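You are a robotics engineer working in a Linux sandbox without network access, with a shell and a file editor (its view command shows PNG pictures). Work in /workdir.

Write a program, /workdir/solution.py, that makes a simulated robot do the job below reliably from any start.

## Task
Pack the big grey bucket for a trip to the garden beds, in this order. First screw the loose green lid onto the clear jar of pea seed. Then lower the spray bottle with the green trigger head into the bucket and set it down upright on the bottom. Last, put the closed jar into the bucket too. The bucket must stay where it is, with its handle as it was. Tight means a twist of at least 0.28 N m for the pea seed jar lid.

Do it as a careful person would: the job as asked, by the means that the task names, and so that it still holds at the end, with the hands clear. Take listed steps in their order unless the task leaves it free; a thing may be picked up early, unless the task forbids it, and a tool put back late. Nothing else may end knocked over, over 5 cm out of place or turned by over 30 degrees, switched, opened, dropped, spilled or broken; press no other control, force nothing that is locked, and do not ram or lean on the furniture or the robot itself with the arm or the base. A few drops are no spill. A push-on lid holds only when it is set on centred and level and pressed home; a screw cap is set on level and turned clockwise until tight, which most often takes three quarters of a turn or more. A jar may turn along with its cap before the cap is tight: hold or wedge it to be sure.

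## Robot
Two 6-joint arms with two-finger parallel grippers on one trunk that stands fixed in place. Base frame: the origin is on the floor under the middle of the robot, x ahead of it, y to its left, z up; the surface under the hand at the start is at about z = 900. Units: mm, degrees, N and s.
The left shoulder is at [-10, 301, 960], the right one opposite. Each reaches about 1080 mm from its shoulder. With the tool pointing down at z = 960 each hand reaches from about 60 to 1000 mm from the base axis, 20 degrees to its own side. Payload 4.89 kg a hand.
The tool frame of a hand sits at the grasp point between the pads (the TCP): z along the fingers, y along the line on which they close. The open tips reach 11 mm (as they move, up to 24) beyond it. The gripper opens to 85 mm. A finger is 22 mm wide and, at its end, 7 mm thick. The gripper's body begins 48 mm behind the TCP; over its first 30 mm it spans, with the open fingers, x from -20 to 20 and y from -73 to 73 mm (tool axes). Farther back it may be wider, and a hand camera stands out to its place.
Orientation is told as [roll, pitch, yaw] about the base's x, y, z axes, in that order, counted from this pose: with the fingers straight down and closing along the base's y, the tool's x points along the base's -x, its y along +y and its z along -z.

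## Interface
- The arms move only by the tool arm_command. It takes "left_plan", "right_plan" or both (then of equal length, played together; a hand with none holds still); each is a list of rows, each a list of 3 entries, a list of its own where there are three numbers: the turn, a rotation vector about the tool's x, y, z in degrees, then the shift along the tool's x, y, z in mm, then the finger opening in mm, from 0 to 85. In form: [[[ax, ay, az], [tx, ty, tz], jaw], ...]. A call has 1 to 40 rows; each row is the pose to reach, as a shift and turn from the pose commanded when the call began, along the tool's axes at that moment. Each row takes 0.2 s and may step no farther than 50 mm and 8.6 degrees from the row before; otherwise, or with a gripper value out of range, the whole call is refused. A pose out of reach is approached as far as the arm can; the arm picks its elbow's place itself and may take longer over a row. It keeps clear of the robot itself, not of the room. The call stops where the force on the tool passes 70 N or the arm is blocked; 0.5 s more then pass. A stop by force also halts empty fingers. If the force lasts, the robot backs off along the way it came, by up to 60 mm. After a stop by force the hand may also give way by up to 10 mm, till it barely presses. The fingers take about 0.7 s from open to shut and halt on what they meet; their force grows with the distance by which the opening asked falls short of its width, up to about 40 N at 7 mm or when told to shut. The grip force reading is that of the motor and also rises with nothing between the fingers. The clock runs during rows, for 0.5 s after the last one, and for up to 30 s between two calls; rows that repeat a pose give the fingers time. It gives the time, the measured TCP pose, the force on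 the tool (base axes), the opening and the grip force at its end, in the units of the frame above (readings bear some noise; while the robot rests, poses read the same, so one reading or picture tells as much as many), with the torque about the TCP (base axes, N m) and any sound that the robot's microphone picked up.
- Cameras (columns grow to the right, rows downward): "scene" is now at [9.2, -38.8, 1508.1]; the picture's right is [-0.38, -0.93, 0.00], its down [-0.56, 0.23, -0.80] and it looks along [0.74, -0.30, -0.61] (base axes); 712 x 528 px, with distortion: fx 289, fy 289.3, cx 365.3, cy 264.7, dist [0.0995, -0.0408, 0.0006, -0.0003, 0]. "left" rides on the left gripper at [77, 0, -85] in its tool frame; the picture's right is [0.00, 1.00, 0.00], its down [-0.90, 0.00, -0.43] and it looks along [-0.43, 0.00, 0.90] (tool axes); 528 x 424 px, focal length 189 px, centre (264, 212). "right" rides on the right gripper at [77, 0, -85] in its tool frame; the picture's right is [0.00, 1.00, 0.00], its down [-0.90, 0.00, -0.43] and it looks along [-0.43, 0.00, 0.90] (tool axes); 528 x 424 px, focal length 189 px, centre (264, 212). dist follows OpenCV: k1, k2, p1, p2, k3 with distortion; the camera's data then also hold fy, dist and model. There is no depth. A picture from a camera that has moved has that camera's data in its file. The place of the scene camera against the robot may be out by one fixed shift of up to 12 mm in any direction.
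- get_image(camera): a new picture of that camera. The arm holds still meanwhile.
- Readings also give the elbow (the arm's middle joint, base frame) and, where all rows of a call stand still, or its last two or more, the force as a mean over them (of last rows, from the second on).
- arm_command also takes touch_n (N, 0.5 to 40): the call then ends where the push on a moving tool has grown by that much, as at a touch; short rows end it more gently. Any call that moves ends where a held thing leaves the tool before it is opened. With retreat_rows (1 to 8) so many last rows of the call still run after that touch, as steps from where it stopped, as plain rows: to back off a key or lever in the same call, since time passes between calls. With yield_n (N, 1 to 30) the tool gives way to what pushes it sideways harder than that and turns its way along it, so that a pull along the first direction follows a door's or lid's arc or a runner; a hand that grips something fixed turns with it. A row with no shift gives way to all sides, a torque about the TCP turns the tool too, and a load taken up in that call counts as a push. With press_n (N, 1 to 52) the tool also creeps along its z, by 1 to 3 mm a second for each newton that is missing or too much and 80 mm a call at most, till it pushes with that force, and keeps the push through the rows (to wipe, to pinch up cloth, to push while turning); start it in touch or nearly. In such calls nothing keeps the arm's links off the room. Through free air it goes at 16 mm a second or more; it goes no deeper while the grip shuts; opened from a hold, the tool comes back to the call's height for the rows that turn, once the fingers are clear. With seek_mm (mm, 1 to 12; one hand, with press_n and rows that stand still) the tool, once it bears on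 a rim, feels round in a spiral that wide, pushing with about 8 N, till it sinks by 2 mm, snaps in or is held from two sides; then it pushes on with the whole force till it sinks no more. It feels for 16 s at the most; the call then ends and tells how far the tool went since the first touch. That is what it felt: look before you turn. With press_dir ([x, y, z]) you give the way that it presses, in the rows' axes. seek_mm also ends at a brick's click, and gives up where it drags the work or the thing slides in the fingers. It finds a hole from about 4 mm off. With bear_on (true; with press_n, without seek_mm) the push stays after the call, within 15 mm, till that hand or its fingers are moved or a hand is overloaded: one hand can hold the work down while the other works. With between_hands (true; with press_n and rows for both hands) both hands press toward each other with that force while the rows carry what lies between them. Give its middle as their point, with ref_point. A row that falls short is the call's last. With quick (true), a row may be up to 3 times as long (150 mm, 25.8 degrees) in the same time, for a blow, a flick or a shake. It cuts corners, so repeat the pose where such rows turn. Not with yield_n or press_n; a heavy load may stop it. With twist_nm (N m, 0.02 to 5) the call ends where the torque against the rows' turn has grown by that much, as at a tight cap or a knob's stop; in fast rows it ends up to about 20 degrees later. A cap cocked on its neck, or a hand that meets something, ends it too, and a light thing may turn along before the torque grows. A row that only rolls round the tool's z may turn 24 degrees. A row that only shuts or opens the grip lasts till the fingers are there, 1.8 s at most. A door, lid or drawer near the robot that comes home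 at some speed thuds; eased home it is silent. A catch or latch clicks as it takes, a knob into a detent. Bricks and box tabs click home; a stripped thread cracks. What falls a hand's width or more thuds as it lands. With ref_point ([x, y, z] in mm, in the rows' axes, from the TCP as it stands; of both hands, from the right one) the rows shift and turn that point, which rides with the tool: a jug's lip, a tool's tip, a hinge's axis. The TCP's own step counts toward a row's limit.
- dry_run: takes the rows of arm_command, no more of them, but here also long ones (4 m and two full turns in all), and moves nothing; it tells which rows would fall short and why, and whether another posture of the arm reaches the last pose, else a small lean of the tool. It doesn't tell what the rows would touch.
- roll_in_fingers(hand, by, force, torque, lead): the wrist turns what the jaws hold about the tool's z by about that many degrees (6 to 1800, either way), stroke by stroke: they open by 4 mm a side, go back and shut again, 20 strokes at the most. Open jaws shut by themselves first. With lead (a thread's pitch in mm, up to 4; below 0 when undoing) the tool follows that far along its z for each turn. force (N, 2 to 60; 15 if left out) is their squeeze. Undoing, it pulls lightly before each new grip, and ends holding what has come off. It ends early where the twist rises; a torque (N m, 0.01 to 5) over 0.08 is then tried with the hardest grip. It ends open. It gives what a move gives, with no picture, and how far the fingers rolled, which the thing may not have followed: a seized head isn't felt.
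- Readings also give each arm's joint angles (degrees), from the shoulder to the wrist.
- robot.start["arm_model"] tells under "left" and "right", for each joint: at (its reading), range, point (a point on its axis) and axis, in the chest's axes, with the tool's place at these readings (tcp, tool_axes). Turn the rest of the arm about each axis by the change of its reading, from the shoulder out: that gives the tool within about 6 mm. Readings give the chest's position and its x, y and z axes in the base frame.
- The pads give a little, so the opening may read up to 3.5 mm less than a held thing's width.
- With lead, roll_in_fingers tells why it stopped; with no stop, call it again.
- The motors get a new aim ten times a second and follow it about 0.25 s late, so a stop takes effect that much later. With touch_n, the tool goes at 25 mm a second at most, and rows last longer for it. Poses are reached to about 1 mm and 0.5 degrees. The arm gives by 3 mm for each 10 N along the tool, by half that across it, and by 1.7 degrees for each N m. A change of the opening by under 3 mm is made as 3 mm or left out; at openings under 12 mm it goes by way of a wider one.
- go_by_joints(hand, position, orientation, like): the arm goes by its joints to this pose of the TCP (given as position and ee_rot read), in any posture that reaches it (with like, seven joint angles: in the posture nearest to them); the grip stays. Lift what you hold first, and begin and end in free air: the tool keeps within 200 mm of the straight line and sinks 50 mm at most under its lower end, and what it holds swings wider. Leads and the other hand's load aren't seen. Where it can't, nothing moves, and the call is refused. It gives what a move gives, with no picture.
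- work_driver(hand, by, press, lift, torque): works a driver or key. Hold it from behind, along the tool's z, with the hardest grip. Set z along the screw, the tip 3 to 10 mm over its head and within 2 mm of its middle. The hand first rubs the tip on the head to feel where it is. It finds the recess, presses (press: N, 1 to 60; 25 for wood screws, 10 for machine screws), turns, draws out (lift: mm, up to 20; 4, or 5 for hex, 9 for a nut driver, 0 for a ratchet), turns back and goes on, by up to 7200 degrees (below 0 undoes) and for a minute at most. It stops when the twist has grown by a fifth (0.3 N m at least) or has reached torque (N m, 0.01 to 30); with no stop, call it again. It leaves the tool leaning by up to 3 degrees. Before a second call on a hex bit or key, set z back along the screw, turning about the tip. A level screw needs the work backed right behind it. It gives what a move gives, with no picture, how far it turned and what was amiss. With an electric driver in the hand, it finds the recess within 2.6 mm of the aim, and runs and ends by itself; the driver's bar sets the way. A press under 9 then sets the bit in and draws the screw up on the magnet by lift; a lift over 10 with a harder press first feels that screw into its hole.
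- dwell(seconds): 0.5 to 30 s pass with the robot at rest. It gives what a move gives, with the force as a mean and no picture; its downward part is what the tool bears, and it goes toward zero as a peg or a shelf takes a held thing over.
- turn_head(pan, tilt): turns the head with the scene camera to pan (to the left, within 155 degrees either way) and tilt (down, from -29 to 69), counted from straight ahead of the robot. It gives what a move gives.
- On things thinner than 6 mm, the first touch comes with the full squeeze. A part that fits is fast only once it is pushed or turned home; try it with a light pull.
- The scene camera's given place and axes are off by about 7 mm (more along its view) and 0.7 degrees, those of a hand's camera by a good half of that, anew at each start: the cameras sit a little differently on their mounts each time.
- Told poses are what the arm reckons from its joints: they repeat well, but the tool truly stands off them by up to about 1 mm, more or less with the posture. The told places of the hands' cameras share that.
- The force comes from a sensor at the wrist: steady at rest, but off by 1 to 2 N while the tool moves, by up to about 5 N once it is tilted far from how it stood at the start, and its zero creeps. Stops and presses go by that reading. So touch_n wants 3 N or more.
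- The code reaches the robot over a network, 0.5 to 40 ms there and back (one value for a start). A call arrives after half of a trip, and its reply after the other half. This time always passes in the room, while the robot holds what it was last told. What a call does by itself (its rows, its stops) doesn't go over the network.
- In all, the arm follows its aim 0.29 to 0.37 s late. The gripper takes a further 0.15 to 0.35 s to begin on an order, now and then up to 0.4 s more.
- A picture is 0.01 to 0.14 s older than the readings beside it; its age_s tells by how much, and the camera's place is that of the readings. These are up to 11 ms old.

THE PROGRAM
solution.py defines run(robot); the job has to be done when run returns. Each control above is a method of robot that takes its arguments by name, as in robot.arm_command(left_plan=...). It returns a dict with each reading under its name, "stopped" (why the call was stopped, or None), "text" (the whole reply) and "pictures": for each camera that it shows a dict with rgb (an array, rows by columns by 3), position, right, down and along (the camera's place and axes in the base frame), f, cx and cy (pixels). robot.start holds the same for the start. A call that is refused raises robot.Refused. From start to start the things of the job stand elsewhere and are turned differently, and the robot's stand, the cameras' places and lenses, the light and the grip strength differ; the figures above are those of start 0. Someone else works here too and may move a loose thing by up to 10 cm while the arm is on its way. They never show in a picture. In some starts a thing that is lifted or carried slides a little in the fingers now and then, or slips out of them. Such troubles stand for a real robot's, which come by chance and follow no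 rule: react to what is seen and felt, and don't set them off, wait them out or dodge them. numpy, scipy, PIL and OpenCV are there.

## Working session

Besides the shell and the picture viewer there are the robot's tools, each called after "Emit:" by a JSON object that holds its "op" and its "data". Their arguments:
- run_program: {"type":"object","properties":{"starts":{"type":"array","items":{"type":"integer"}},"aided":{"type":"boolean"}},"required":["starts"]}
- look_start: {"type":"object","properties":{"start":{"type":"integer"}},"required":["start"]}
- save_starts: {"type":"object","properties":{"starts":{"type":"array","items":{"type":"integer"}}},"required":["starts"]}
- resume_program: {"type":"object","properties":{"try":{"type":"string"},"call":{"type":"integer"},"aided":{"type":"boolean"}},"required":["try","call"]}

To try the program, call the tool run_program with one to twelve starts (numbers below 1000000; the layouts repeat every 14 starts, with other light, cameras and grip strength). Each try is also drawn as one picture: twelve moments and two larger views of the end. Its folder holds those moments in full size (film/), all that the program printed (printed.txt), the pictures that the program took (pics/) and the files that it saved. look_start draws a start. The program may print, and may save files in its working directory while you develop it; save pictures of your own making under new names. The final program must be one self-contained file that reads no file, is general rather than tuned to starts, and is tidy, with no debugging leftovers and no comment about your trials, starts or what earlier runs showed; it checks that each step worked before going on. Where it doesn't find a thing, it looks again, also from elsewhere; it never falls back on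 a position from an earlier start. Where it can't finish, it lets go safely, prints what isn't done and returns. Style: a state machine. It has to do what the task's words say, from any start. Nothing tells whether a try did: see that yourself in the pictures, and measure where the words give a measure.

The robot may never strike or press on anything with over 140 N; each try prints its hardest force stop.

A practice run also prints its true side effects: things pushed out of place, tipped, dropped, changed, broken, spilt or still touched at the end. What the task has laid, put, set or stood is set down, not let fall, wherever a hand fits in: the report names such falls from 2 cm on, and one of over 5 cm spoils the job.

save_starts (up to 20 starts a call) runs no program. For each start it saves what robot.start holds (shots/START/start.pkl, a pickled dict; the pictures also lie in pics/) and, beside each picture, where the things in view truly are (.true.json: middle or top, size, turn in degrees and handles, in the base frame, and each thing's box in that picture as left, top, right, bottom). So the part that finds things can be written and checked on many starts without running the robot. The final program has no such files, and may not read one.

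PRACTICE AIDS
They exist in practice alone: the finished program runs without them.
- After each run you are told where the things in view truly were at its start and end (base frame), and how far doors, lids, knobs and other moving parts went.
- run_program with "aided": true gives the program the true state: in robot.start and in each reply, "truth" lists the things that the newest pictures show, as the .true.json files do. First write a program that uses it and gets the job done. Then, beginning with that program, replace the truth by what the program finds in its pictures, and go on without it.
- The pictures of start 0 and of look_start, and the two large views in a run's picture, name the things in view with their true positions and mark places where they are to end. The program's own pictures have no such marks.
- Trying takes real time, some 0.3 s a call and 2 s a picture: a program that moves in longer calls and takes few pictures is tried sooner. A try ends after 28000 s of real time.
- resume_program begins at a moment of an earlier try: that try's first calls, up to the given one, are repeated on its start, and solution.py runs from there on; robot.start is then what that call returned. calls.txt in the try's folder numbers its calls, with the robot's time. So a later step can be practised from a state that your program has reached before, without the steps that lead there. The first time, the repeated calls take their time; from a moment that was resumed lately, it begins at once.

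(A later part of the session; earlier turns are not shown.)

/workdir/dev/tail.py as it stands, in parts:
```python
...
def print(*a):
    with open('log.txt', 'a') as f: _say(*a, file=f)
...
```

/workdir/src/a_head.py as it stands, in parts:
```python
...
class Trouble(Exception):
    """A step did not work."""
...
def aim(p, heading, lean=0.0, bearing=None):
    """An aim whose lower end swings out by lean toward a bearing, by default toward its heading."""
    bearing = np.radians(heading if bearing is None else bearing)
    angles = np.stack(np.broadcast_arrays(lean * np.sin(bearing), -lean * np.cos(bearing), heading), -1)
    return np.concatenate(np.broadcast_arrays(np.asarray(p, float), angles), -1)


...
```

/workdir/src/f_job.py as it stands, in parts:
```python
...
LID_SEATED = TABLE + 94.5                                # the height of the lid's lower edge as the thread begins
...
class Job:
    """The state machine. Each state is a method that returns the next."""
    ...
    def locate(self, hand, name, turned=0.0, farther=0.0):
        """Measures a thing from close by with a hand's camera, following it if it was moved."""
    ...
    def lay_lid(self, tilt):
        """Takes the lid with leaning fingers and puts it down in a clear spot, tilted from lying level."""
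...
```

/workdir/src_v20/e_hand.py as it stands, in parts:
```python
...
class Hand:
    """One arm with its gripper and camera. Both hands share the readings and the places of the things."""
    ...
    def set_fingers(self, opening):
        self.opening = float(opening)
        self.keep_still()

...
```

```bash
cd /workdir && cat src/f_job.py
```

```text
# ---------------------------------------------------------------------------------------------
# The job
# ---------------------------------------------------------------------------------------------
GRIP_WIDTH = {"lid": 57.0, "jar": 57.0, "bottle": 24.0}
APPROACH_OPENING = {"lid": 78.0, "jar": 78.0, "bottle": 60.0}
HELD_SHAPE = {"lid": LID_SHAPE, "jar": CAPPED_SHAPE, "bottle": HEAD_SHAPE}
LID_SEATED = TABLE + 94.5                                # the height of the lid's lower edge as the thread begins
SNUG_TWIST, TIGHT_TWIST = 0.15, 0.38                     # N m; the latter has a margin over the 0.28 that is asked
SPARE_SPOTS = lattice([490], [320, 420, 220], [TABLE])   # in front of the left shoulder
MOST_SETBACKS = 10


def turned_about(place, heading, most):
    """A standing place at a heading, and at others that are farther and farther from it."""
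    return [standing(*place.p, heading + by) for by in sorted(range(-most, most + 1, 20), key=abs)]


class Job:
    """The state machine. Each state is a method that returns the next."""

    def __init__(self, robot):
        self.robot, self.readings, self.things = robot, dict(robot.start), {}
        self.left, self.right = (Hand(robot, side, self.readings, self.things) for side in ("left", "right"))
        self.scene = Camera(robot.start["pictures"]["scene"])
        self.calibrated, self.homes = set(), {}          # homes: where each thing was picked up
        self.capped = self.closed = False                # whether the lid sits on the jar, and whether it is tight
        self.turned = self.free_torque = 0.0             # the lid's turn since it was seated; the zero of its twist

    # ----- finding the things -----
    def find(self, name, view, unturned=False):
        """Looks for a thing near its last place, or all over the table if it has none."""
        known = self.things.get(name)
        bounds, floor = region(known and known.p), TABLE + (BUCKET_FLOOR if self.packed(name) else 0.0)
        finder = {"bucket": find_bucket, "bottle": find_bottle, "lid": find_lid,
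                  "jar": find_closed_jar if self.capped else find_open_jar}[name]
        if known and (name != "bottle" or unturned or self.packed(name)):
            return finder(view, bounds, floor, known.heading)
        return finder(view, bounds, floor)

    def packed(self, name):
        return (name != "bucket" and {name, "bucket"} <= self.things.keys()
                and apart(self.things[name].p, self.things["bucket"].p) < BUCKET_FOOT_RADIUS)

    def overviews(self):
        """Pictures of the table, first from the head and then from the raised hands."""
        for pan, tilt in ((-10, 38), (-30, 42), (15, 45)):
            self.robot.turn_head(pan=pan, tilt=tilt)
            yield View(self.robot.get_image(camera="scene")["pictures"]["scene"], self.scene)
        for hand, ys in ((self.left, (330, 100)), (self.right, (-450, -200, 0))):
            for y in ys:
                hand.travel(*(aim((x, y, 1330.0), 0.0, 15.0) for x in (680, 620, 560, 500)))
                view = hand.look()
                if y == ys[-1]:
                    hand.park()
                yield view
        if "bucket" in self.things:
            self.right.travel(*self.lookouts(self.right, 0.0))
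            yield self.right.look()

    def lookouts(self, hand, aside):
        """Aims from which a hand's camera sees down into the bucket."""
        middle = self.things["bucket"].p
        bearing = hand.arm.bearing(middle)
        eye = middle + (BUCKET_HEIGHT + 150.0) * UP + aside * toward(bearing + 90.0)
        return [camera_at(eye, bearing + turned, lean, bearing)
                for turned, lean in ((0, 0), (60, 15), (-60, 15), (130, 20), (-130, 20), (130, 35), (-130, 35))]

    def vantages(self, hand, name, turned, farther):
        if self.packed(name):
            return self.lookouts(hand, turned)
        place = self.things[name]
        height, leans, distance = {"lid": (8, (0, 15), 200), "jar": (95, (0, 15), 200),
                                   "bottle": (HEAD_MIDDLE, (20, 35), 190),
                                   "bucket": (BUCKET_HEIGHT, (30, 45), 310)}[name]
        return [vantage(place.p + height * UP, hand.arm.bearing(place.p) + turned + aside, lean, distance + more)
                for more in (farther, farther + 70) for aside in (0, 25, -25) for lean in leans]

    def locate(self, hand, name, turned=0.0, farther=0.0):
        """Measures a thing from close by with a hand's camera, following it if it was moved."""
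        for aside in (0.0, 30.0, -30.0, 0.0):
            expected = self.things[name]
            hand.travel(*self.vantages(hand, name, turned + aside, farther))
            sighting = self.find(name, hand.look())
            if sighting:
                self.things[name] = sighting.place
                if apart(sighting.place.p, expected.p) < 60.0:
                    return sighting
        del self.things[name]
        raise Trouble(f"the {name} is not to be seen")

    def confirm(self, name, view):
        """Has a last look at a thing that a hand is about to touch, and gives its place."""
        sighting, expected = self.find(name, view, unturned=True), self.things[name]
        if not sighting:
            raise Trouble(f"the {name} is not in front of the hand")
        self.things[name] = sighting.place
        if apart(sighting.place.p, expected.p) > 12.0 or abs(wrap(sighting.place.heading - expected.heading)) > 10.0:
            raise Trouble(f"the {name} is not where it was")
        return sighting.place

    def calibrate_camera(self, hand):
        """Sees the standing jar from several sides and distances to learn how the hand's camera sits."""
        place = calibrate(hand.camera, [self.locate(hand, "jar", turned, farther)
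                                        for turned, farther in ((0, 60), (100, -40), (0, -40), (-100, 20))])
        if not place:
            raise Trouble("the jar did not keep its place")
        self.things["jar"] = place
        self.calibrated.add(hand)

    # ----- handling -----
    def choose_grip(self, hand, load, places):
        """Of places that are all the same for a round thing, adopts the first with room to grip it. Tells that room."""
        def room(place):
            fingers = place.then(load.grip).R[:, 2]
            shifts = [-STAND_OFF * fingers, -30.0 * fingers, 10.0 * UP, STAND_OFF * UP]
            return min(hand.room([aim_of(Place(place.p + shift, place.R)) for shift in shifts], load).min(), ROOMY)

        self.things[load.name] = max(places, key=room)
        return room(self.things[load.name])

    def take(self, hand, load):
        """Grips a standing thing and lifts it clear of the table."""
        name = load.name
        hand.travel(short_of(self.things[name].then(load.grip), STAND_OFF))
        hand.set_fingers(APPROACH_OPENING[name])
        tool = self.confirm(name, hand.look()).then(load.grip)
        hand.move(short_of(tool, 0.7 * STAND_OFF), short_of(tool, 0.0), step=5.0, touch_n=8.0)
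        hand.set_fingers(0.0)
        NOTE("grip", hand.gap, hand.reading("wrist_force"), hand.reading("wrist_torque"))
        if abs(hand.gap - GRIP_WIDTH[name]) > 4.0:
            raise Trouble(f"the fingers missed the {name}")
        hand.load, self.homes[name] = load, self.things[name]
        hand.go([raised(hand.aim, 25.0)], 8.0)
        if self.check_load(hand) > 10.0:
            raise Trouble(f"the {name} slid in the fingers as it was lifted")

    @staticmethod
    def holds(hand):
        return hand.load.name is not None and abs(hand.gap - GRIP_WIDTH[hand.load.name]) < 6.0

    def check_load(self, hand, view=None):
        """Makes sure that a hand still has its load, notes how it sits in the fingers, and tells how far it slid."""
        name, grip = hand.load
        view = view or hand.look()
        if not self.holds(hand):
            raise Trouble(f"the {name} slipped out of the fingers")
        sighting = find_in_hand(view, hand.tool, grip, HELD_SHAPE[name],
                                BETWEEN_PADS_AND_TIPPING if name == "lid" else BETWEEN_PADS)
        NOTE("in hand", name, hand, sighting)
        if sighting.support < 0.45:
            return 0.0
        hand.load = Load(name, sighting.place)
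        return np.linalg.norm(sighting.place.p - grip.p)

    def set_down(self, hand, path):
        """Lowers the load along a path until the surface at its end bears it, lets go and withdraws."""
        name, floor = hand.load.name, path[-1]
        hand.move(*(step for step in path if step[2] > floor[2] + 35.0), raised(floor, 30.0), step=5.0, touch_n=10.0)
        self.check_load(hand)
        hanging = hand.reading("wrist_force")[2]
        touched = hand.follow([floor, raised(floor, -15.0)], step=2.0, touch_n=4.0)
        NOTE("touch", touched, hand.aim, hanging, hand.reading("wrist_force"))
        if not touched:
            raise Trouble(f"the {name} did not come to stand")
        self.things[name] = place_of(np.r_[hand.aim[:2], floor[2:5], hand.aim[5]])
        hand.set_fingers(RELEASE_OPENING[name])
        hand.load = NO_LOAD
        hand.withdraw()

    def put(self, hand, spot):
        """Carries the load to an aim on the table and leaves it there."""
        hand.travel(raised(spot, STAND_OFF))
        self.check_load(hand)
        self.set_down(hand, [spot])

    def stow(self, hand, plan):
        """Carries the load over the rim, planning anew if it slides, and stands it in the bucket."""
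        legs = hand.legs_to(plan.path[0])
        while legs:
            hand.go(legs.pop(0))
            if self.check_load(hand) > 5.0:
                plan = plan_lowering(hand.arm, hand.load, self.things, plan.path[0][5])
                NOTE("replan", plan.room, plan.path[0])
                if plan.room < TIGHT:
                    raise Trouble(f"the {hand.load.name} has slid too far in the fingers")
                legs = hand.legs_to(plan.path[0])
        name = hand.load.name
        self.set_down(hand, plan.path)
        hand.set_fingers(85.0)
        sighting = self.find(name, hand.look()) or self.locate(hand, name)
        self.things[name] = sighting.place
        if not self.packed(name):
            raise Trouble(f"the {name} does not stand in the bucket")

    def free(self, hand):
        """Puts back what a hand holds and takes the hand out of the way."""
        if self.holds(hand) and not (hand.load.name == "lid" and self.capped):
            hand.withdraw()
            self.put(hand, aim_of(self.homes[hand.load.name]))
        elif hand.opening < 85.0:
            hand.set_fingers(RELEASE_OPENING.get(hand.load.name, 85.0))
        hand.load = NO_LOAD
        hand.withdraw()
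        if hand.aim[2] < TABLE + BUCKET_HEIGHT:
            hand.travel(*(raised(hand.aim, by) for by in (200.0, 150.0, 100.0, 50.0, 0.0)))
        hand.set_fingers(85.0)
        hand.park()

    def lay_lid(self, tilt):
        """Takes the lid with leaning fingers and puts it down in a clear spot, tilted from lying level."""
        hand, lid, load = self.left, self.things["lid"], Load("lid", corner_grip(45.0))
        places = turned_about(lid, 0.0, 180)
        if lid.tilt > 45.0:
            places = [on_edge(lid.carry(LID_HEIGHT / 2.0 * UP), lid.heading + by) for by in (0.0, 180.0)]
        if self.choose_grip(hand, load, places) < TIGHT:
            raise Trouble("there is no room to take the lid")
        self.take(hand, load)
        lowest = place_of(aim(np.zeros(3), 0.0, tilt)).carry(LID_SHAPE[0])[:, 2].min()
        spots = [aim(p - lowest * UP, heading, tilt) for p in SPARE_SPOTS for heading in range(90, 271, 15)]
        self.put(hand, max(spots, key=lambda spot: min(hand.room([raised(spot, 10.0), raised(spot, STAND_OFF)]).min(), ROOMY)))

    def twist(self):
        """The torque with which the lid resists a clockwise turn, in N m."""
        hand = self.left
        lever = (hand.tool.p - hand.aim[:3]) / 1000.0
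        return (hand.reading("wrist_torque") + np.cross(lever, hand.reading("wrist_force")))[2] - self.free_torque

    def stroke(self):
        """The headings between which the left hand can turn the lid clockwise without meeting anything."""
        hand = self.left
        above = aim(at_height(self.things["jar"].p, LID_SEATED), hand.aim[5])
        wrist = hand.arm.solve(place_of(above).then(hand.load.grip), False)[0][6]
        headings = above[5] - wrist + np.arange(165.0, -166.0, -5.0)
        tools = place_of(aim(above[:3], headings[:, None])).then(hand.load.grip)
        others = {name: self.things[name] for name in ("bucket", "bottle")}
        clear = hand.arm.room(tools, others, hand.gap)[:, 0] > 12.0
        runs = [list(run) for free, run in itertools.groupby(range(len(clear)), clear.__getitem__) if free]
        longest = max(runs, key=len, default=[])
        if len(longest) < 6:
            raise Trouble("there is no room to turn the lid")
        return headings[longest[0]], headings[longest[-1]]

    def regrip_lid(self, back):
        """Lets go of the seated lid and grips it afresh, squarely and so far anticlockwise."""
        hand, lid = self.left, self.left.aim
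        hand.set_fingers(RELEASE_OPENING["lid"])
        hand.load = Load("lid", grip_at(LID_GRIP))
        hand.go([lid, lid + (0, 0, 0, 0, 0, back)])
        hand.set_fingers(0.0)

    # ----- states -----
    def survey(self):
        self.left.park()
        self.right.park()
        missing = [name for name in ("bucket", "bottle", "jar", "lid")[:3 if self.capped else 4]
                   if name not in self.things]
        for view in self.overviews() if missing else ():
            for name in list(missing):
                sighting = self.find(name, view)
                if sighting:
                    self.things[name] = sighting.place
                    missing.remove(name)
            if not missing:
                break
        if "lid" in self.homes and not self.closed and ("jar" if self.capped else "lid") in missing:
            self.capped, self.turned = not self.capped, 0.0      # a lid that fell may have come down on the jar
        if missing:
            raise Trouble("not found: " + ", ".join(missing))
        return self.measure

    def measure(self):
        hand = self.right
        if hand not in self.calibrated:
            self.calibrate_camera(hand)
        elif not self.closed:
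            self.locate(hand, "jar")
        self.locate(hand, "bucket")
        if not self.packed("bottle"):
            self.locate(hand, "bottle")
        if not self.closed:
            hand.park()
            if self.left not in self.calibrated:
                self.calibrate_camera(self.left)
            return self.hold_jar if self.capped else self.take_lid
        return self.pack_bottle if not self.packed("bottle") else self.pack_jar if not self.packed("jar") else self.inspect

    def take_lid(self):
        hand, load = self.left, Load("lid", grip_at(LID_GRIP))
        lid = self.locate(hand, "lid")
        if lid.place.tilt < 45.0 and is_hollow(lid):
            return self.turn_lid_over
        if lid.place.tilt > 45.0 or self.choose_grip(hand, load, turned_about(lid.place, 0.0, 80)) < 10.0:
            return self.shift_lid
        self.take(hand, load)
        hand.travel(*(raised(hand.aim, by) for by in (80.0, 40.0, 0.0)))
        return self.hold_jar

    def turn_lid_over(self):
        self.lay_lid(-124.0)                             # on its edge and past its balance, it settles top up
        return self.take_lid

    def shift_lid(self):
        self.lay_lid(0.0)
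        return self.take_lid

    def hold_jar(self):
        hand = self.right
        others = {name: self.things[name] for name in ("bucket", "bottle")}

        def approach(heading):
            return np.array([aim(at_height(self.things["jar"].p - back * toward(heading), TABLE + up),
                                 heading + 180.0, LEVEL_LEAN, heading) for back, up in ((100, 150), (70, 59), (0, 59))])

        def room(heading):
            path = raised(between(approach(heading), (3, 3)), 10.0)
            return min(room_along(hand.arm, path, NO_LOAD, others, 85.0, True).min(), 35.0)

        heading = max((30, 40, 20, 50, 10, 60, 0, 70, 80), key=room)
        NOTE("hold", heading, room(heading))
        if room(heading) < TIGHT:
            raise Trouble("there is no room to hold the jar")
        if not hand.flipped:
            hand.change_posture(WRIST_TURNED, True)
        hand.travel(approach(heading)[0])
        self.confirm("jar", hand.look())
        hand.move(approach(heading)[1], step=20.0)
        hand.move(approach(heading)[2], step=5.0, touch_n=6.0)
        hand.set_fingers(0.0)
        if abs(hand.gap - 2.0 * JAR_RADIUS) > 4.0:
            raise Trouble("the fingers missed the jar")
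        return self.reach_lid if self.capped else self.seat_lid

    def seat_lid(self):
        hand = self.left
        self.check_load(hand)
        heading = self.stroke()[0]
        hand.travel(aim(at_height(self.things["jar"].p, LID_SEATED + 55.0), heading))
        view = hand.look()
        self.check_load(hand, view)
        seat = aim(at_height(self.confirm("jar", view).p, LID_SEATED), heading)
        hand.move(raised(seat, 22.0), step=10.0)
        self.check_load(hand)
        hand.move(raised(seat, 18.0), step=10.0)
        self.free_torque += self.twist()
        touched = hand.follow([raised(seat, -10.0)], step=2.0, touch_n=4.0)
        NOTE("seat", touched, hand.aim, hand.reading("wrist_force"))
        if touched and hand.aim[2] > LID_SEATED + 4.0:
            hand.keep_still(press_n=8.0, press_dir=(-UP @ hand.tool.R).tolist(), seek_mm=5.0)
            NOTE("seek", hand.aim, hand.reading("wrist_force"))
        if not (touched and self.holds(hand)) or hand.aim[2] > LID_SEATED + 4.0:
            raise Trouble("the lid did not go over the jar's neck")
        self.capped, self.turned = True, 0.0
        del self.things["lid"]
        if np.linalg.norm(hand.load.grip.p - LID_GRIP * UP) > 3.0:
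            self.regrip_lid(0.0)
        return self.screw_lid

    def reach_lid(self):
        hand = self.left
        hand.load = Load("lid", grip_at(LID_GRIP))
        heading = self.stroke()[0]
        hand.travel(aim(at_height(self.things["jar"].p, LID_SEATED + STAND_OFF), heading))
        seat = aim(at_height(self.confirm("jar", hand.look()).p, LID_SEATED - 2.0), heading)
        hand.set_fingers(APPROACH_OPENING["lid"])
        hand.move(raised(seat, 30.0), seat, step=5.0, touch_n=6.0)
        self.free_torque += self.twist()
        hand.set_fingers(0.0)
        return self.screw_lid

    def screw_lid(self):
        hand = self.left
        first, last = self.stroke()
        used, snug = 0.0, False
        for _ in range(60):
            if not self.holds(hand):
                raise Trouble("the fingers lost the lid")
            if self.twist() > TIGHT_TWIST or self.turned > 900.0:
                break
            if used > first - last - 10.0:
                self.regrip_lid(used)
                used = 0.0
            before, tool = hand.aim, hand.tool
            axis = -UP @ tool.R
            if snug:
                angles, options = [2.0, 4.0, 4.0, 4.0], {}
            else:
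                angles = np.arange(5.0, min(first - last - used, 91.0), 5.0)
                options = {"press_n": 6.0, "press_dir": axis.tolist(), "twist_nm": SNUG_TWIST}
            stopped = hand.command(np.outer(angles, axis), np.zeros((len(angles), 3)),
                                   ref_point=tool.local(before[:3]).tolist(), **options)
            step = wrap(before[5] - hand.aim[5])
            self.turned, used, snug = self.turned + step, used + step, bool(stopped) or abs(self.twist()) > SNUG_TWIST
            hand.trail = []
            NOTE("twist", self.turned, self.twist(), hand.aim[2], snug, self.right.reading("wrist_torque")[2])
        self.closed = self.twist() > TIGHT_TWIST and self.turned > 120.0
        if self.closed:
            return self.leave_jar
        hand.go([hand.aim, hand.aim + (0, 0, 0, 0, 0, used)])
        self.turned -= used
        self.capped = bool(hand.follow([raised(hand.aim, 30.0)], step=2.0, touch_n=5.0))
        hand.trail = []
        raise Trouble("the lid's thread did not take")

    def leave_jar(self):
        self.free(self.left)
        self.free(self.right)
        return self.measure

    def pack_bottle(self):
        hand = self.right
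        bottle = self.things["bottle"]
        across = wrap(2.0 * (bottle.heading + 90.0 - hand.arm.bearing(bottle.p))) / 2.0
        self.locate(hand, "bottle", np.clip(across, -55.0, 55.0))
        plan = max((plan_head_grip(hand.arm, self.things, side, camera) for side in (0, 180) for camera in (0, 180)),
                   key=lambda p: p.room)
        NOTE("plan", plan.room, plan.path[0], short_of(plan.load.grip, 0.0))
        self.take(hand, plan.load)
        self.stow(hand, plan)
        return self.pack_jar

    def pack_jar(self):
        load = Load("jar", grip_at(JAR_GRIP))
        plans = {hand: plan_lowering(hand.arm, load, self.things) for hand in (self.right, self.left)}
        hand = self.right if plans[self.right].room > plans[self.left].room - 2.0 else self.left
        NOTE("plan", hand.side, plans[hand].room, plans[hand].path[0])
        if plans[hand].room < TIGHT:
            raise Trouble("there is no room for the jar beside the bottle")
        (self.left if hand is self.right else self.right).park()
        jar = self.locate(hand, "jar").place
        self.choose_grip(hand, load, turned_about(jar, hand.arm.bearing(jar.p), 100))
        self.take(hand, load)
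        self.stow(hand, plans[hand])
        return self.inspect

    def inspect(self):
        self.left.park()
        self.locate(self.right, "bottle")
        if not (self.packed("bottle") and self.packed("jar")):
            raise Trouble("bottle and jar do not both stand in the bucket")
        self.right.park()
        print("Done: the lid is tight, and the bottle and the jar stand in the bucket.")
        return None

    def recover(self):
        self.free(self.left)
        self.free(self.right)
        for name in [name for name in self.things if name != "bucket" and not self.packed(name)]:
            del self.things[name]
        return self.survey

    def give_up(self):
        for hand in (self.left, self.right):
            try:
                self.free(hand)
            except (Trouble, self.robot.Refused) as trouble:
                print(f"give_up: {trouble}")
        steps = {"screwing the lid on": self.closed, "packing the bottle": self.packed("bottle"),
                 "packing the jar": self.packed("jar"), "the last check": False}
        print("Not done: " + ", ".join(step for step, done in steps.items() if not done))
        return None

    def run(self):
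        state, setbacks = self.survey, 0
        while state:
            NOTE("state", state.__name__, self)
            try:
                state = state()
            except (Trouble, self.robot.Refused) as trouble:
                print(f"{state.__name__}: {trouble}")
                setbacks += 1
                state = self.recover if setbacks <= MOST_SETBACKS else self.give_up


def run(robot):
    Job(robot).run()
```

```bash
cd /workdir && cat dev/tail.py dev/build.sh dev/fault_flip.py dev/both.sh; cut -c1-200 runs/022_start80/log.txt | head -120
```

```text
# ===== development harness =====
import pickle, traceback
np.set_printoptions(suppress=True, linewidth=220, precision=1)
_NAMES = {'pea seed jar': 'jar', 'pea seed jar lid': 'lid', 'plant mister': 'bottle', 'bucket': 'bucket'}
_say = print
def print(*a):
    with open('log.txt', 'a') as f: _say(*a, file=f)
class _Spy:
    def __init__(s, robot):
        s._r = robot; s.start = robot.start; s.Refused = robot.Refused; s.truth = {}; s.shots = []; s.n = 0; s.state = ''; s.job = None; s.last = dict(robot.start)
        s._take(robot.start)
    def _take(s, rep):
        s.last.update(rep); s.fresh = set()
        for t in rep.get('truth') or []:
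            if isinstance(t, dict) and t.get('yaw') is not None and t['name'] in _NAMES: s.truth[_NAMES[t['name']]] = t; s.fresh.add(_NAMES[t['name']])
    def __getattr__(s, name):
        f = getattr(s._r, name)
        def g(**kw):
            rep = f(**kw); s.n += 1; s._take(rep)
            if name == 'get_image':
                pic = dict(rep['pictures'][kw['camera']]); j = s.job
                hand = {'left': j.left, 'right': j.right}.get(kw['camera'])
                cam = hand.camera if hand else j.scene
                pic.update(cam=kw['camera'], state=s.state, n=s.n, truth={k: s.truth[k] for k in s.fresh}, offset=cam.offset.copy(), white=cam.white.copy(),
                           things={k: tuple(v) for k, v in j.things.items()}, readings={k: v for k, v in s.last.items() if k.startswith(('left_', 'right_'))},
                           load=hand and (hand.load.name, tuple(hand.load.grip)))
                s.shots.append(pic)
            else:
                known = ('time_s','left_','right_','chest','head pan','left joints','right joints')
                extra = [l[:200] for l in rep['text'].split('\n') if l.strip() and not l.startswith(known)]
                extra = [l[:100] for l in extra]
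                if extra: print('   #%d' % s.n, name, extra)
            return rep
        return g
def _true(name):
    t = _S.truth.get(name)
    if not t: return None
    c = np.array(t['centre'], float); h = t['yaw']
    if name == 'bottle': h = wrap(h + 180); c = c - 10 * toward(h)
    return np.r_[c[:2], t['foot_top_z'][0], h, t['tilt']]
def _fmt(x):
    if isinstance(x, Sighting): return f'<{aim_of(x.place)} sup {x.support:.2f}>'
    if isinstance(x, (float, np.floating)): return f'{x:.2f}'
    if isinstance(x, str): return x[:60]
    return str(x)
def NOTE(tag, *a):
    if tag == 'state':
        _S.state = a[0]
        print(f'== {a[0]} #{_S.n} t={_S.last.get("time_s")}')
    elif tag == 'in hand':
        name, hand, s = a
        seen = aim_of(hand.tool.then(s.place.inverse()))
        print(f'   [{len(_S.shots)-1}] in hand {name} gap {hand.gap} F {hand.reading("finger_force")} {hand.reading("wrist_force")} believed {hand.aim} seen {seen} sup {s.support:.2f} true {_true(name)}')
    else: print('  ', tag, *map(_fmt, a))
_find = Job.find
def _spied_find(self, name, view, *a, **k):
    s = _find(self, name, view, *a, **k); t = _true(name)
    if s is None: print(f'   [{len(_S.shots)-1}] {name} NOT FOUND true {t}')
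    else: print(f'   [{len(_S.shots)-1}] {name} {np.r_[s.place.p[:2], s.place.heading]} sup {s.support:.2f}', '' if t is None else f'err {np.r_[s.place.p[:2] - t[:2], wrap(s.place.heading - t[3]) if name == "bottle" else 0]}')
    return s
Job.find = _spied_find
def run(robot):
    global _S
    _S = _Spy(robot); job = _S.job = Job(_S)
    try: job.run()
    except Exception: print(traceback.format_exc()[-900:]); _say(_S.state, traceback.format_exc()[-150:])
    pickle.dump(_S.shots, open('shots.pkl', 'wb'))
#!/bin/bash
cd /workdir; if [ "$1" = dev ]; then cat src/*.py dev/tail.py $2 > solution.py; else cat src/*.py > solution.py; fi; python3 -c "import ast;ast.parse(open('/workdir/solution.py').read())"; wc -l solution.py

_hollow = is_hollow; _count = []
def is_hollow(lid):
    _count.append(1); r = _hollow(lid); print('   hollow', r); return r or len(_count) <= 3
Job.hold_jar = lambda self: None
Job.hold_jar.__name__ = 'hold_jar'
#!/bin/bash
cd /workdir; (OMP_NUM_THREADS=1 python3 dev/stub.py 0 $1 $2 > /tmp/o0 2>&1 & OMP_NUM_THREADS=1 python3 dev/stub.py 1 $1 $2 > /tmp/o1 2>&1; wait); cat /tmp/o0 /tmp/o1
== survey #0 t=0.0
   [0] bucket [728.7  46.1   0. ] sup 0.88 err [-10.3  -9.9   0. ]
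   [0] bottle [ 506.6 -356.1   35.2] sup 1.00 err [ 0.8 -6.5  1.2]
   [0] jar [454.1 -18.1   0. ] sup 1.00 err [ 2.1 -7.1  0. ]
   [0] lid [554.5 272.6   0. ] sup 1.00 
== measure #4 t=6.2
   [1] jar [448.4  -9.3   0. ] sup 1.00 err [-3.6  1.7  0. ]
   [2] jar [450.5 -14.9   0. ] sup 1.00 err [-1.5 -3.9  0. ]
   [3] jar [448.5  -9.    0. ] sup 0.99 err [-3.5  2.   0. ]
   [4] jar [454.6  -7.8   0. ] sup 1.00 err [2.6 3.2 0. ]
   [5] bucket [739.3  53.7   0. ] sup 0.74 err [ 0.3 -2.3  0. ]
   [6] bottle [ 505.5 -350.5   34.1] sup 0.64 err [-0.2 -0.9  0.1]
   [7] jar [456.3 -17.2   0. ] sup 1.00 err [ 4.3 -6.2  0. ]
   [8] jar [457.8  -9.1   0. ] sup 0.98 err [5.8 1.9 0. ]
   [9] jar [454.7 -17.3   0. ] sup 0.98 err [ 2.7 -6.3  0. ]
   [10] jar [447.4 -13.6   0. ] sup 1.00 err [-4.6 -2.6  0. ]
== take_lid #27 t=61.0
   [11] lid [551.5 279.4   0. ] sup 0.93 err [ 1.5 -0.6  0. ]
   hollow False
== turn_lid_over #31 t=70.8
   [12] lid [553.2 279.    0. ] sup 1.00 err [ 3.2 -1.   0. ]
   grip 57.50 [-0.8 -0.2  0.8] [ 0.1 -0.   0. ]
   [13] in hand lid gap 57.5 F 34.7 [-0.6 -0.4 -0.2] believed [553.3 279.4 924.7   0.1   0.1   0.1] seen [551.3 278.6 925.    0.1   0.2   0.1] sup 0.86 true [550. 280. 925. -90.   0.]
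   [14] in hand lid gap 57.5 F 34.4 [-1.1 -2.5  1.6] believed [ 489.3  319.7  991.1 -124.     0.2   89.9] seen [ 489.3  320.7  992.3 -121.5    0.2   89.9] sup 0.53 true [488. 326. 958.   0. 124.]
   [15] in hand lid gap 57.5 F 34.4 [-1.6 -2.3  2. ] believed [ 490.1  319.5  962.2 -124.     0.2   89.9] seen [ 489.8  319.   961.8 -124.1    0.2   89.9] sup 0.54 true [489. 325. 928.   0. 127.]
   #44 arm_command ['stopped in row 8 (left hand): the force on the tool changed by as much as was asked; the commanded p']
   touch stopped in row 8 (left hand): the force on the tool changed  [ 490.2  319.   951.8 -124.     0.4   89.8] 2.00 [-2.1 -2.8  1.3]
== take_lid #46 t=102.6
   [16] lid [489.2 354.1  89.8] sup 0.99 err [ 1.2 -0.9  0. ]
   hollow True
== turn_lid_over #50 t=113.3
   [17] lid [491.3 354.6  20. ] sup 1.00 err [ 3.3 -0.4  0. ]
   grip 56.50 [-0.6  0.2  0.4] [ 0.  -0.  -0.1]
   [18] in hand lid gap 56.5 F 34.3 [ 0.2 -0.1  0. ] believed [491.1 354.9 925.   -0.1   0.2  20. ] seen [489.6 353.2 925.   -0.4   0.9  20. ] sup 0.91 true [488. 354. 925.  -5. 180.]
   #59 arm_command ['stopped in row 1 (left hand): the held thing left the tool; the commanded pose is now the measured o']
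turn_lid_over: the left arm was stopped: stopped in row 1 (left hand): the held thing left the tool; the commanded pose is now the measured one
== recover #59 t=134.2
== survey #64 t=147.8
   [19] bottle [ 506.5 -356.2   35.1] sup 1.00 err [ 0.8 -6.6  1.1]
   [19] jar [454.3 -18.1   0. ] sup 1.00 err [ 2.3 -7.1  0. ]
   [19] lid [535.1 282.3   0. ] sup 1.00 err [ 4.1 -7.7  0. ]
== measure #66 t=148.9
   [20] jar [451.9 -11.2   0. ] sup 1.00 err [-0.1 -0.2  0. ]
   [21] bucket [739.3  53.8   0. ] sup 0.76 err [ 0.3 -2.2  0. ]
   [22] bottle [ 505.8 -350.5   34. ] sup 0.66 err [ 0.  -0.9 -0. ]
== take_lid #74 t=164.0
   [23] lid [531.8 289.1   0. ] sup 0.98 err [ 0.8 -0.9  0. ]
   hollow True
== turn_lid_over #76 t=167.2
   [24] lid [534.3 289.    0. ] sup 1.00 err [ 3.3 -1.   0. ]
   grip 57.20 [-0.9 -0.2  0.7] [ 0. -0.  0.]
   [25] in hand lid gap 57.2 F 34.8 [-0.7  0.2 -0.4] believed [534.3 289.3 924.9  -0.1  -0.2   0.1] seen [531.8 288.5 924.5  -0.1   0.8   0.1] sup 0.87 true [531. 289. 925.  71. 180.]
   #85 arm_command ['stopped in row 11 (left hand): the held thing left the tool; the commanded pose is now the measured ']
turn_lid_over: the left arm was stopped: stopped in row 11 (left hand): the held thing left the tool; the commanded pose is now the measured one
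== recover #85 t=184.0
== survey #90 t=195.4
   [26] bottle [ 506.6 -356.2   35.2] sup 1.00 err [ 0.9 -6.6  1.2]
   [26] jar [454.2 -18.1   0. ] sup 1.00 err [ 2.2 -7.1  0. ]
   [26] lid [528.7 271.1   0. ] sup 1.00 err [ 4.7 -6.9  0. ]
== measure #92 t=196.4
   [27] jar [452.1 -10.9   0. ] sup 1.00 err [0.1 0.1 0. ]
   [28] bucket [739.4  53.5   0. ] sup 0.73 err [ 0.4 -2.5  0. ]
   [29] bottle [ 505.4 -350.4   33.7] sup 0.72 err [-0.3 -0.8 -0.3]
== take_lid #100 t=211.4
   [30] lid [526.1 277.5   0. ] sup 0.97 err [ 2.1 -0.5  0. ]
   hollow True
== turn_lid_over #102 t=214.6
   [31] lid [527.7 277.5   0. ] sup 1.00 err [ 3.7 -0.5  0. ]
   grip 56.80 [-0.7  0.1  3.3] [ 0.  -0.1  0. ]
   [32] in hand lid gap 56.8 F 34.4 [-0.6 -0.4 -0.4] believed [527.9 277.3 925.5   0.1  -0.1   0.1] seen [527.5 276.2 924.5   0.1   0.5   0.1] sup 0.94 true [525. 277. 925. 100. 180.]
   [33] in hand lid gap 56.8 F 35.2 [-1.5 -2.2  1.6] believed [ 490.3  319.4  991.4 -124.5    0.3   90. ] seen [ 489.4  318.7  993.3 -124.7    0.3   90. ] sup 0.87 true [489. 327. 956. 174.  56.]
   [34] in hand lid gap 56.8 F 34.3 [-1.5 -2.   1.8] believed [ 489.8  320.   961.4 -123.8   -0.3   90. ] seen [ 489.7  319.4  961.2 -123.7   -0.3   90. ] sup 0.86 true [489. 328. 924. 175.  57.]
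   #116 arm_command ['stopped in row 10 (left hand): the force on the tool changed by as much as was asked; the commanded ']
   touch stopped in row 10 (left hand): the force on the tool changed [ 490.1  320.   944.8 -123.5   -0.5   90.1] 1.80 [-1.7 -1.7  1.5]
== take_lid #118 t=248.8
   [35] lid [487.4 355.9  90.1] sup 1.00 err [ 1.4 -0.1  0. ]
   hollow False
   [36] lid [487. 356.   0.] sup 0.94 err [ 1. -0.  0.]
   grip 57.20 [-0.4  0.2  0.5] [-0.  -0.1  0. ]
   [37] in hand lid gap 57.2 F 34.6 [-0.2  0.2 -0.5] believed [486.8 356.1 924.8   0.2  -0.   -0.2] seen [486.9 355.2 924.1   0.2  -0.6  -0.2] sup 0.88 true [ 486.  356.  924. -159.    0.]
== hold_jar #130 t=272.6
```

```bash
cd /workdir && for r in runs/022_start*; do echo "--- $r"; grep -E 'hollow|touch |^== hold|slipp|left the tool' $r/log.txt | cut -c1-170; done
```

```text
--- runs/022_start70
   hollow False
   touch stopped in row 9 (left hand): the force on the tool changed  [ 490.   319.6  948.9 -123.6   -0.2   90.3] 2.70 [ 1.8 -3.8  0.9]
   hollow True
   touch stopped in row 12 (left hand): the force on the tool changed [ 489.8  320.4  942.  -123.8    0.2   89.7] 2.10 [ 2.1 -3.9  2.3]
   hollow False
   touch stopped in row 9 (left hand): the force on the tool changed  [ 489.9  319.7  949.4 -123.8   -0.1   90. ] 2.80 [ 2.9 -3.9  3.4]
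   hollow True
   touch stopped in row 11 (left hand): the force on the tool changed [ 490.2  320.2  945.  -124.1   -0.    89.9] 2.40 [ 2.4 -3.8  1.9]
   hollow False
== hold_jar #123 t=274.2
--- runs/022_start72
   hollow False
   touch stopped in row 9 (left hand): the force on the tool changed  [ 489.9  319.9  948.7 -124.2   -0.4   90.5] -1.70 [-0.7 -7.2  8.5]
   hollow True
   touch stopped in row 12 (left hand): the force on the tool changed [ 490.4  319.9  943.3 -124.1    0.2   90.2] -1.90 [ 0.1 -1.  -1.6]
   hollow False
   touch stopped in row 9 (left hand): the force on the tool changed  [ 490.   319.6  948.1 -123.9   -0.1   90.3] -1.60 [ 0.3 -1.2 -2.2]
   hollow True
   touch stopped in row 12 (left hand): the force on the tool changed [ 489.9  319.9  942.4 -123.7   -0.3   90.5] -1.70 [-0.1 -1.2 -2.4]
   hollow False
== hold_jar #116 t=256.1
--- runs/022_start76
   hollow False
   touch stopped in row 8 (left hand): the force on the tool changed  [ 489.7  319.6  950.6 -124.6   -0.2   90.1] 0.80 [ 0.9 -2.5  4.5]
   hollow True
   touch stopped in row 11 (left hand): the force on the tool changed [ 489.8  320.   944.4 -123.7    0.1   89.8] 0.80 [ 0.6 -0.6  1.2]
   hollow False
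   touch stopped in row 7 (left hand): the force on the tool changed  [ 489.5  319.2  952.  -123.8    0.1   90. ] 0.30 [ 0.8 -0.6  0.8]
   hollow True
   touch stopped in row 11 (left hand): the force on the tool changed [ 490.2  319.3  944.3 -123.6    0.1   89.9] 0.40 [ 0.1 -1.   1.2]
   hollow False
== hold_jar #119 t=257.7
--- runs/022_start78
   hollow False
   touch stopped in row 7 (left hand): the force on the tool changed  [ 490.   320.2  951.9 -124.     0.7   89.5] 3.30 [-0.5  3.4  2.7]
   hollow True
   touch stopped in row 12 (left hand): the force on the tool changed [ 489.4  319.7  943.  -124.1   -0.5   90.4] 2.70 [-0.4  3.4  3. ]
   hollow False
   touch stopped in row 8 (left hand): the force on the tool changed  [ 490.   319.4  951.6 -124.1    0.4   89.8] 3.40 [-0.2  3.2  3.2]
   hollow True
   touch stopped in row 13 (left hand): the force on the tool changed [ 489.8  319.7  940.4 -123.7   -0.    90. ] 2.60 [-0.5  2.7  2. ]
   hollow False
== hold_jar #118 t=257.0
--- runs/022_start80
   hollow False
   touch stopped in row 8 (left hand): the force on the tool changed  [ 490.2  319.   951.8 -124.     0.4   89.8] 2.00 [-2.1 -2.8  1.3]
   hollow True
   #59 arm_command ['stopped in row 1 (left hand): the held thing left the tool; the commanded pose is now the measured o']
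turn_lid_over: the left arm was stopped: stopped in row 1 (left hand): the held thing left the tool; the commanded pose is now the measured one
   hollow True
   #85 arm_command ['stopped in row 11 (left hand): the held thing left the tool; the commanded pose is now the measured ']
turn_lid_over: the left arm was stopped: stopped in row 11 (left hand): the held thing left the tool; the commanded pose is now the measured one
   hollow True
   touch stopped in row 10 (left hand): the force on the tool changed [ 490.1  320.   944.8 -123.5   -0.5   90.1] 1.80 [-1.7 -1.7  1.5]
   hollow False
== hold_jar #130 t=272.6
--- runs/022_start89
   hollow False
   #51 arm_command ['stopped in row 10 (left hand): the held thing left the tool; the commanded pose is now the measured ']
turn_lid_over: the left arm was stopped: stopped in row 10 (left hand): the held thing left the tool; the commanded pose is now the measured one
   hollow False
   touch stopped in row 16 (left hand): the force on the tool changed [ 490.2  320.   937.2 -124.1    0.2   89.6] -1.30 [-3.8 -1.9 -1.4]
   hollow True
   touch stopped in row 11 (left hand): the force on the tool changed [ 489.4  319.9  944.9 -123.7    0.    90. ] -1.40 [-3.7 -2.1 -0.1]
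   hollow False
== hold_jar #117 t=253.4
```

```bash
cd /workdir && cat > dev/fault_mix.py <<'EOF'

# fault chosen from the layout, so one batch covers several
_done = set()
def _mode():
    return int(abs(_S.start["left_position"][0]) * 10 + abs(_S.start["pictures"]["scene"]["position"][0]) * 100) % 4
_command = Hand.command
def _faulty_command(self, turns, shifts, **options):
    r = _command(self, turns, shifts, **options)
    j = _S.job
    if _mode() == 0 and _S.state == 'screw_lid' and j.turned > 80 and 'a' not in _done:
        _done.add('a'); raise Trouble('INJECTED mid screw')
    if _mode() == 1 and _S.state == 'seat_lid' and self.side == 'left' and self.aim[2] < LID_SEATED + 19.5 and 'b' not in _done:
        _done.add('b'); print('INJECTED drop over neck'); keep = self.opening; self.set_fingers(70); self.opening = keep
    return r
Hand.command = _faulty_command
_take_lid = Job.take_lid
def take_lid(self):
    if _mode() == 2 and 'c' not in _done:
        _done.add('c'); print('INJECTED on edge'); self.locate(self.left, 'lid'); self.lay_lid(-90.0); return self.recover
    if _mode() == 3 and 'd' not in _done:
        _done.add('d'); print('INJECTED cramped'); self.locate(self.left, 'lid'); return self.shift_lid
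    return _take_lid(self)
Job.take_lid = take_lid
def pack_bottle(self): return None
Job.pack_bottle = pack_bottle
EOF
dev/build.sh dev dev/fault_mix.py; cat dev/stub.py
```

```text
1482 solution.py
"""Kinematic stand-in for the robot with perfect sight: checks the planning only."""
exec(open('/workdir/dev/lib.py').read())
import traceback
LIDS=dict(enumerate([(600,180),(600,180),(650,230),(600,180),(600,230),(600,230),(600,280),(650,280),(600,180),(550,230),(550,280),(550,230),(600,180),(550,280)]))
class Refused(Exception): pass
class Fake:
    Refused=Refused
    def __init__(s,start,T):
        s.start=start; s.T=T; s.n=0; s.t=0; s.job=None; s.worst={}
        s.arm={h:Arm(start,h) for h in ('left','right')}; s.flip=dict(left=False,right=False); s.gap=dict(left=85.,right=85.)
        s.tool={h:Place(np.array(start[h+'_position']),Rotation.from_euler('xyz',start[h+'_ee_rot'],degrees=True).as_matrix()@FINGERS_DOWN) for h in s.arm}
        s.held=dict(left=None,right=None); s.twist=0; s.turned=0
    def rep(s,stopped=None):
        r=dict(stopped=stopped,text='',pictures=s.start['pictures']); s.n+=1
        for h,t in s.tool.items():
            r[h+'_position']=t.p.tolist(); r[h+'_ee_rot']=Rotation.from_matrix(t.R@FINGERS_DOWN).as_euler('xyz',degrees=True).tolist()
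            r[h+'_finger_gap']=s.gap[h]; r[h+'_joint angles']=s.arm[h].solve(t,s.flip[h])[0].tolist()
            r[h+'_wrist_torque']=[0,0,s.twist*(-1 if h=='right' else 1)]; r[h+'_wrist_force']=[0,0,0]
        return r
    def get_image(s,camera): return s.rep()
    def turn_head(s,**k): return s.rep()
    def go_by_joints(s,hand,position,orientation,like):
        s.tool[hand]=Place(np.array(position),Rotation.from_euler('xyz',orientation,degrees=True).as_matrix()@FINGERS_DOWN); s.flip[hand]=like[5]<0; return s.rep()
    def arm_command(s,left_plan=None,right_plan=None,**k):
        h='left' if left_plan else 'right'; rows=left_plan or right_plan; t0=s.tool[h]; assert len(rows)<=40
        pa=0; pw=np.zeros(3); pd=np.zeros(3); q0=s.arm[h].solve(t0,s.flip[h])[0]
        for w,d,g in rows:
            assert np.linalg.norm(np.subtract(d,pd))<=50 and np.linalg.norm(np.subtract(w,pw))<=8.6,(w,pw,d,pd); pw,pd=w,d; s.t+=0.2
            t=t0.then(Place(np.array(d),turn(w,1.0))); q,spare,_=s.arm[h].solve(t,s.flip[h])
            if spare<0 or abs(q[6])>175 or abs(q[6]-q0[6])>90: return s.rep()
            q0=q; s.tool[h]=t
            if s.held[h]:
                name,grip=s.held[h]; s.T[name]=t.then(grip.inverse())
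                if 'ref_point' in k:
                    da=np.linalg.norm(w)-pa; pa=np.linalg.norm(w); s.turned+=da; s.tool[h]=Place(t.p-UP*0.011*da,t.R); t0=Place(t0.p-UP*0.011*da,t0.R)
                    s.twist=max(0,s.turned-250)*0.019; s.T['lid']=standing(*s.T['jar'].p[:2],991.6)
                    if s.twist>k.get('twist_nm',9): return s.rep('the torque grew')
                elif 'touch_n' in k:
                    floor=994.5 if name=='lid' and apart(s.T['lid'].p,s.T['jar'].p)<30 else 904 if apart(s.T[name].p,s.T['bucket'].p)<100 else 900
                    if s.T[name].p[2]<floor+0.5: return s.rep('touch')
            if g>0: s.gap[h]=g; s.held[h]=None
            elif s.gap[h] not in (57.,24.,67.6):
                name=min([n for n in s.T if n!='bucket'],key=lambda n:apart(s.T[n].p,t.p)+(0 if n!='lid' else 5 if h=='right' or s.twist else -5))
                if s.flip[h]: s.gap[h]=67.6
                else: s.gap[h]=24. if name=='bottle' else 57.; s.held[h]=(name,s.T[name].inverse().then(t))
                if name=='jar' and not s.flip[h]: s.T.pop('lid',None)
        return s.rep()
def NOTE(tag,*a):
    if tag=='state': F.state=a[0]
    if tag=='plan': F.plans.append([round(float(x),1) if isinstance(x,float) else x for x in a if not isinstance(x,np.ndarray)])
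    if VERBOSE and tag not in('in hand','twist'): print('  ',tag,*[x for x in a if not isinstance(x,Job)])
def _find(self,name,view,*a,**k):
    P=F.T[name]; return Sighting(standing(*P.p,P.heading if name=='bottle' else self.things[name].heading if name in self.things else 0),1.0,view,None)
Job.find=_find
View.__init__=lambda s,p,c: None
View.adjust=lambda s,e,p,f,k: p
View.fit=lambda s,sh,g,*a: Sighting(g,1.0,s,None)
Camera.__init__=lambda s,p: None
def is_hollow(l): return False
def calibrate(c,S): return S[-1].place
def find_in_hand(view,tool,grip,*a): return Sighting(grip,1.0,view,None)
def trial(s,jitter=0,seed=0,verbose=False):
    global F,VERBOSE; VERBOSE=verbose
    T=layout(s); T['lid']=standing(*LIDS.get(s%14,(600,180))); rng=np.random.default_rng(seed*100+s); what=''
    if jitter:
        R=dict(jar=34,lid=29,bottle=57,bucket=150)
        while True:
            n=rng.choice(['jar','bottle','lid','jar','bottle','bucket'][:5+(jitter>1)]); d=rng.uniform(50,100)*toward(rng.uniform(0,360)); p=T[n].p+d
            if p[0]>385 and all(apart(p,T[m].p)>R[n]+R[m]+25 for m in T if m!=n): break
        T[n]=standing(*p,T[n].heading+rng.uniform(-40,40)); what=f'{n} {p[:2]}'
    F=Fake(start_of(s),T); F.plans=[]; job=Job(F); t=time.time()
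    global print
    F.said=[]; _p=print; print=lambda *a,**k: (F.said.append(' '.join(map(str,a))), verbose and _p(*a))
    try: job.run(); res=' | '.join(F.said[:4])[:300] if not verbose and len(F.said)>1 else ''
    except Exception: res=F.state+' '+' '.join(l.strip() for l in traceback.format_exc().split('\n')[-14:] if l.startswith(('    self','    hand','Trouble','Ass','    sight')))[-260:] if not verbose else traceback.format_exc()
    print=_p
    print(s,seed,what,'calls',F.n,'cpu',round(time.time()-t),F.plans,res,flush=True)
if __name__=='__main__':
    if len(sys.argv)>4: trial(*map(int,sys.argv[1:4]),True)
    else:
        for seed in range(int(sys.argv[3])):
            for s in range(int(sys.argv[1]),14,2): trial(s,int(sys.argv[2]),seed)
```

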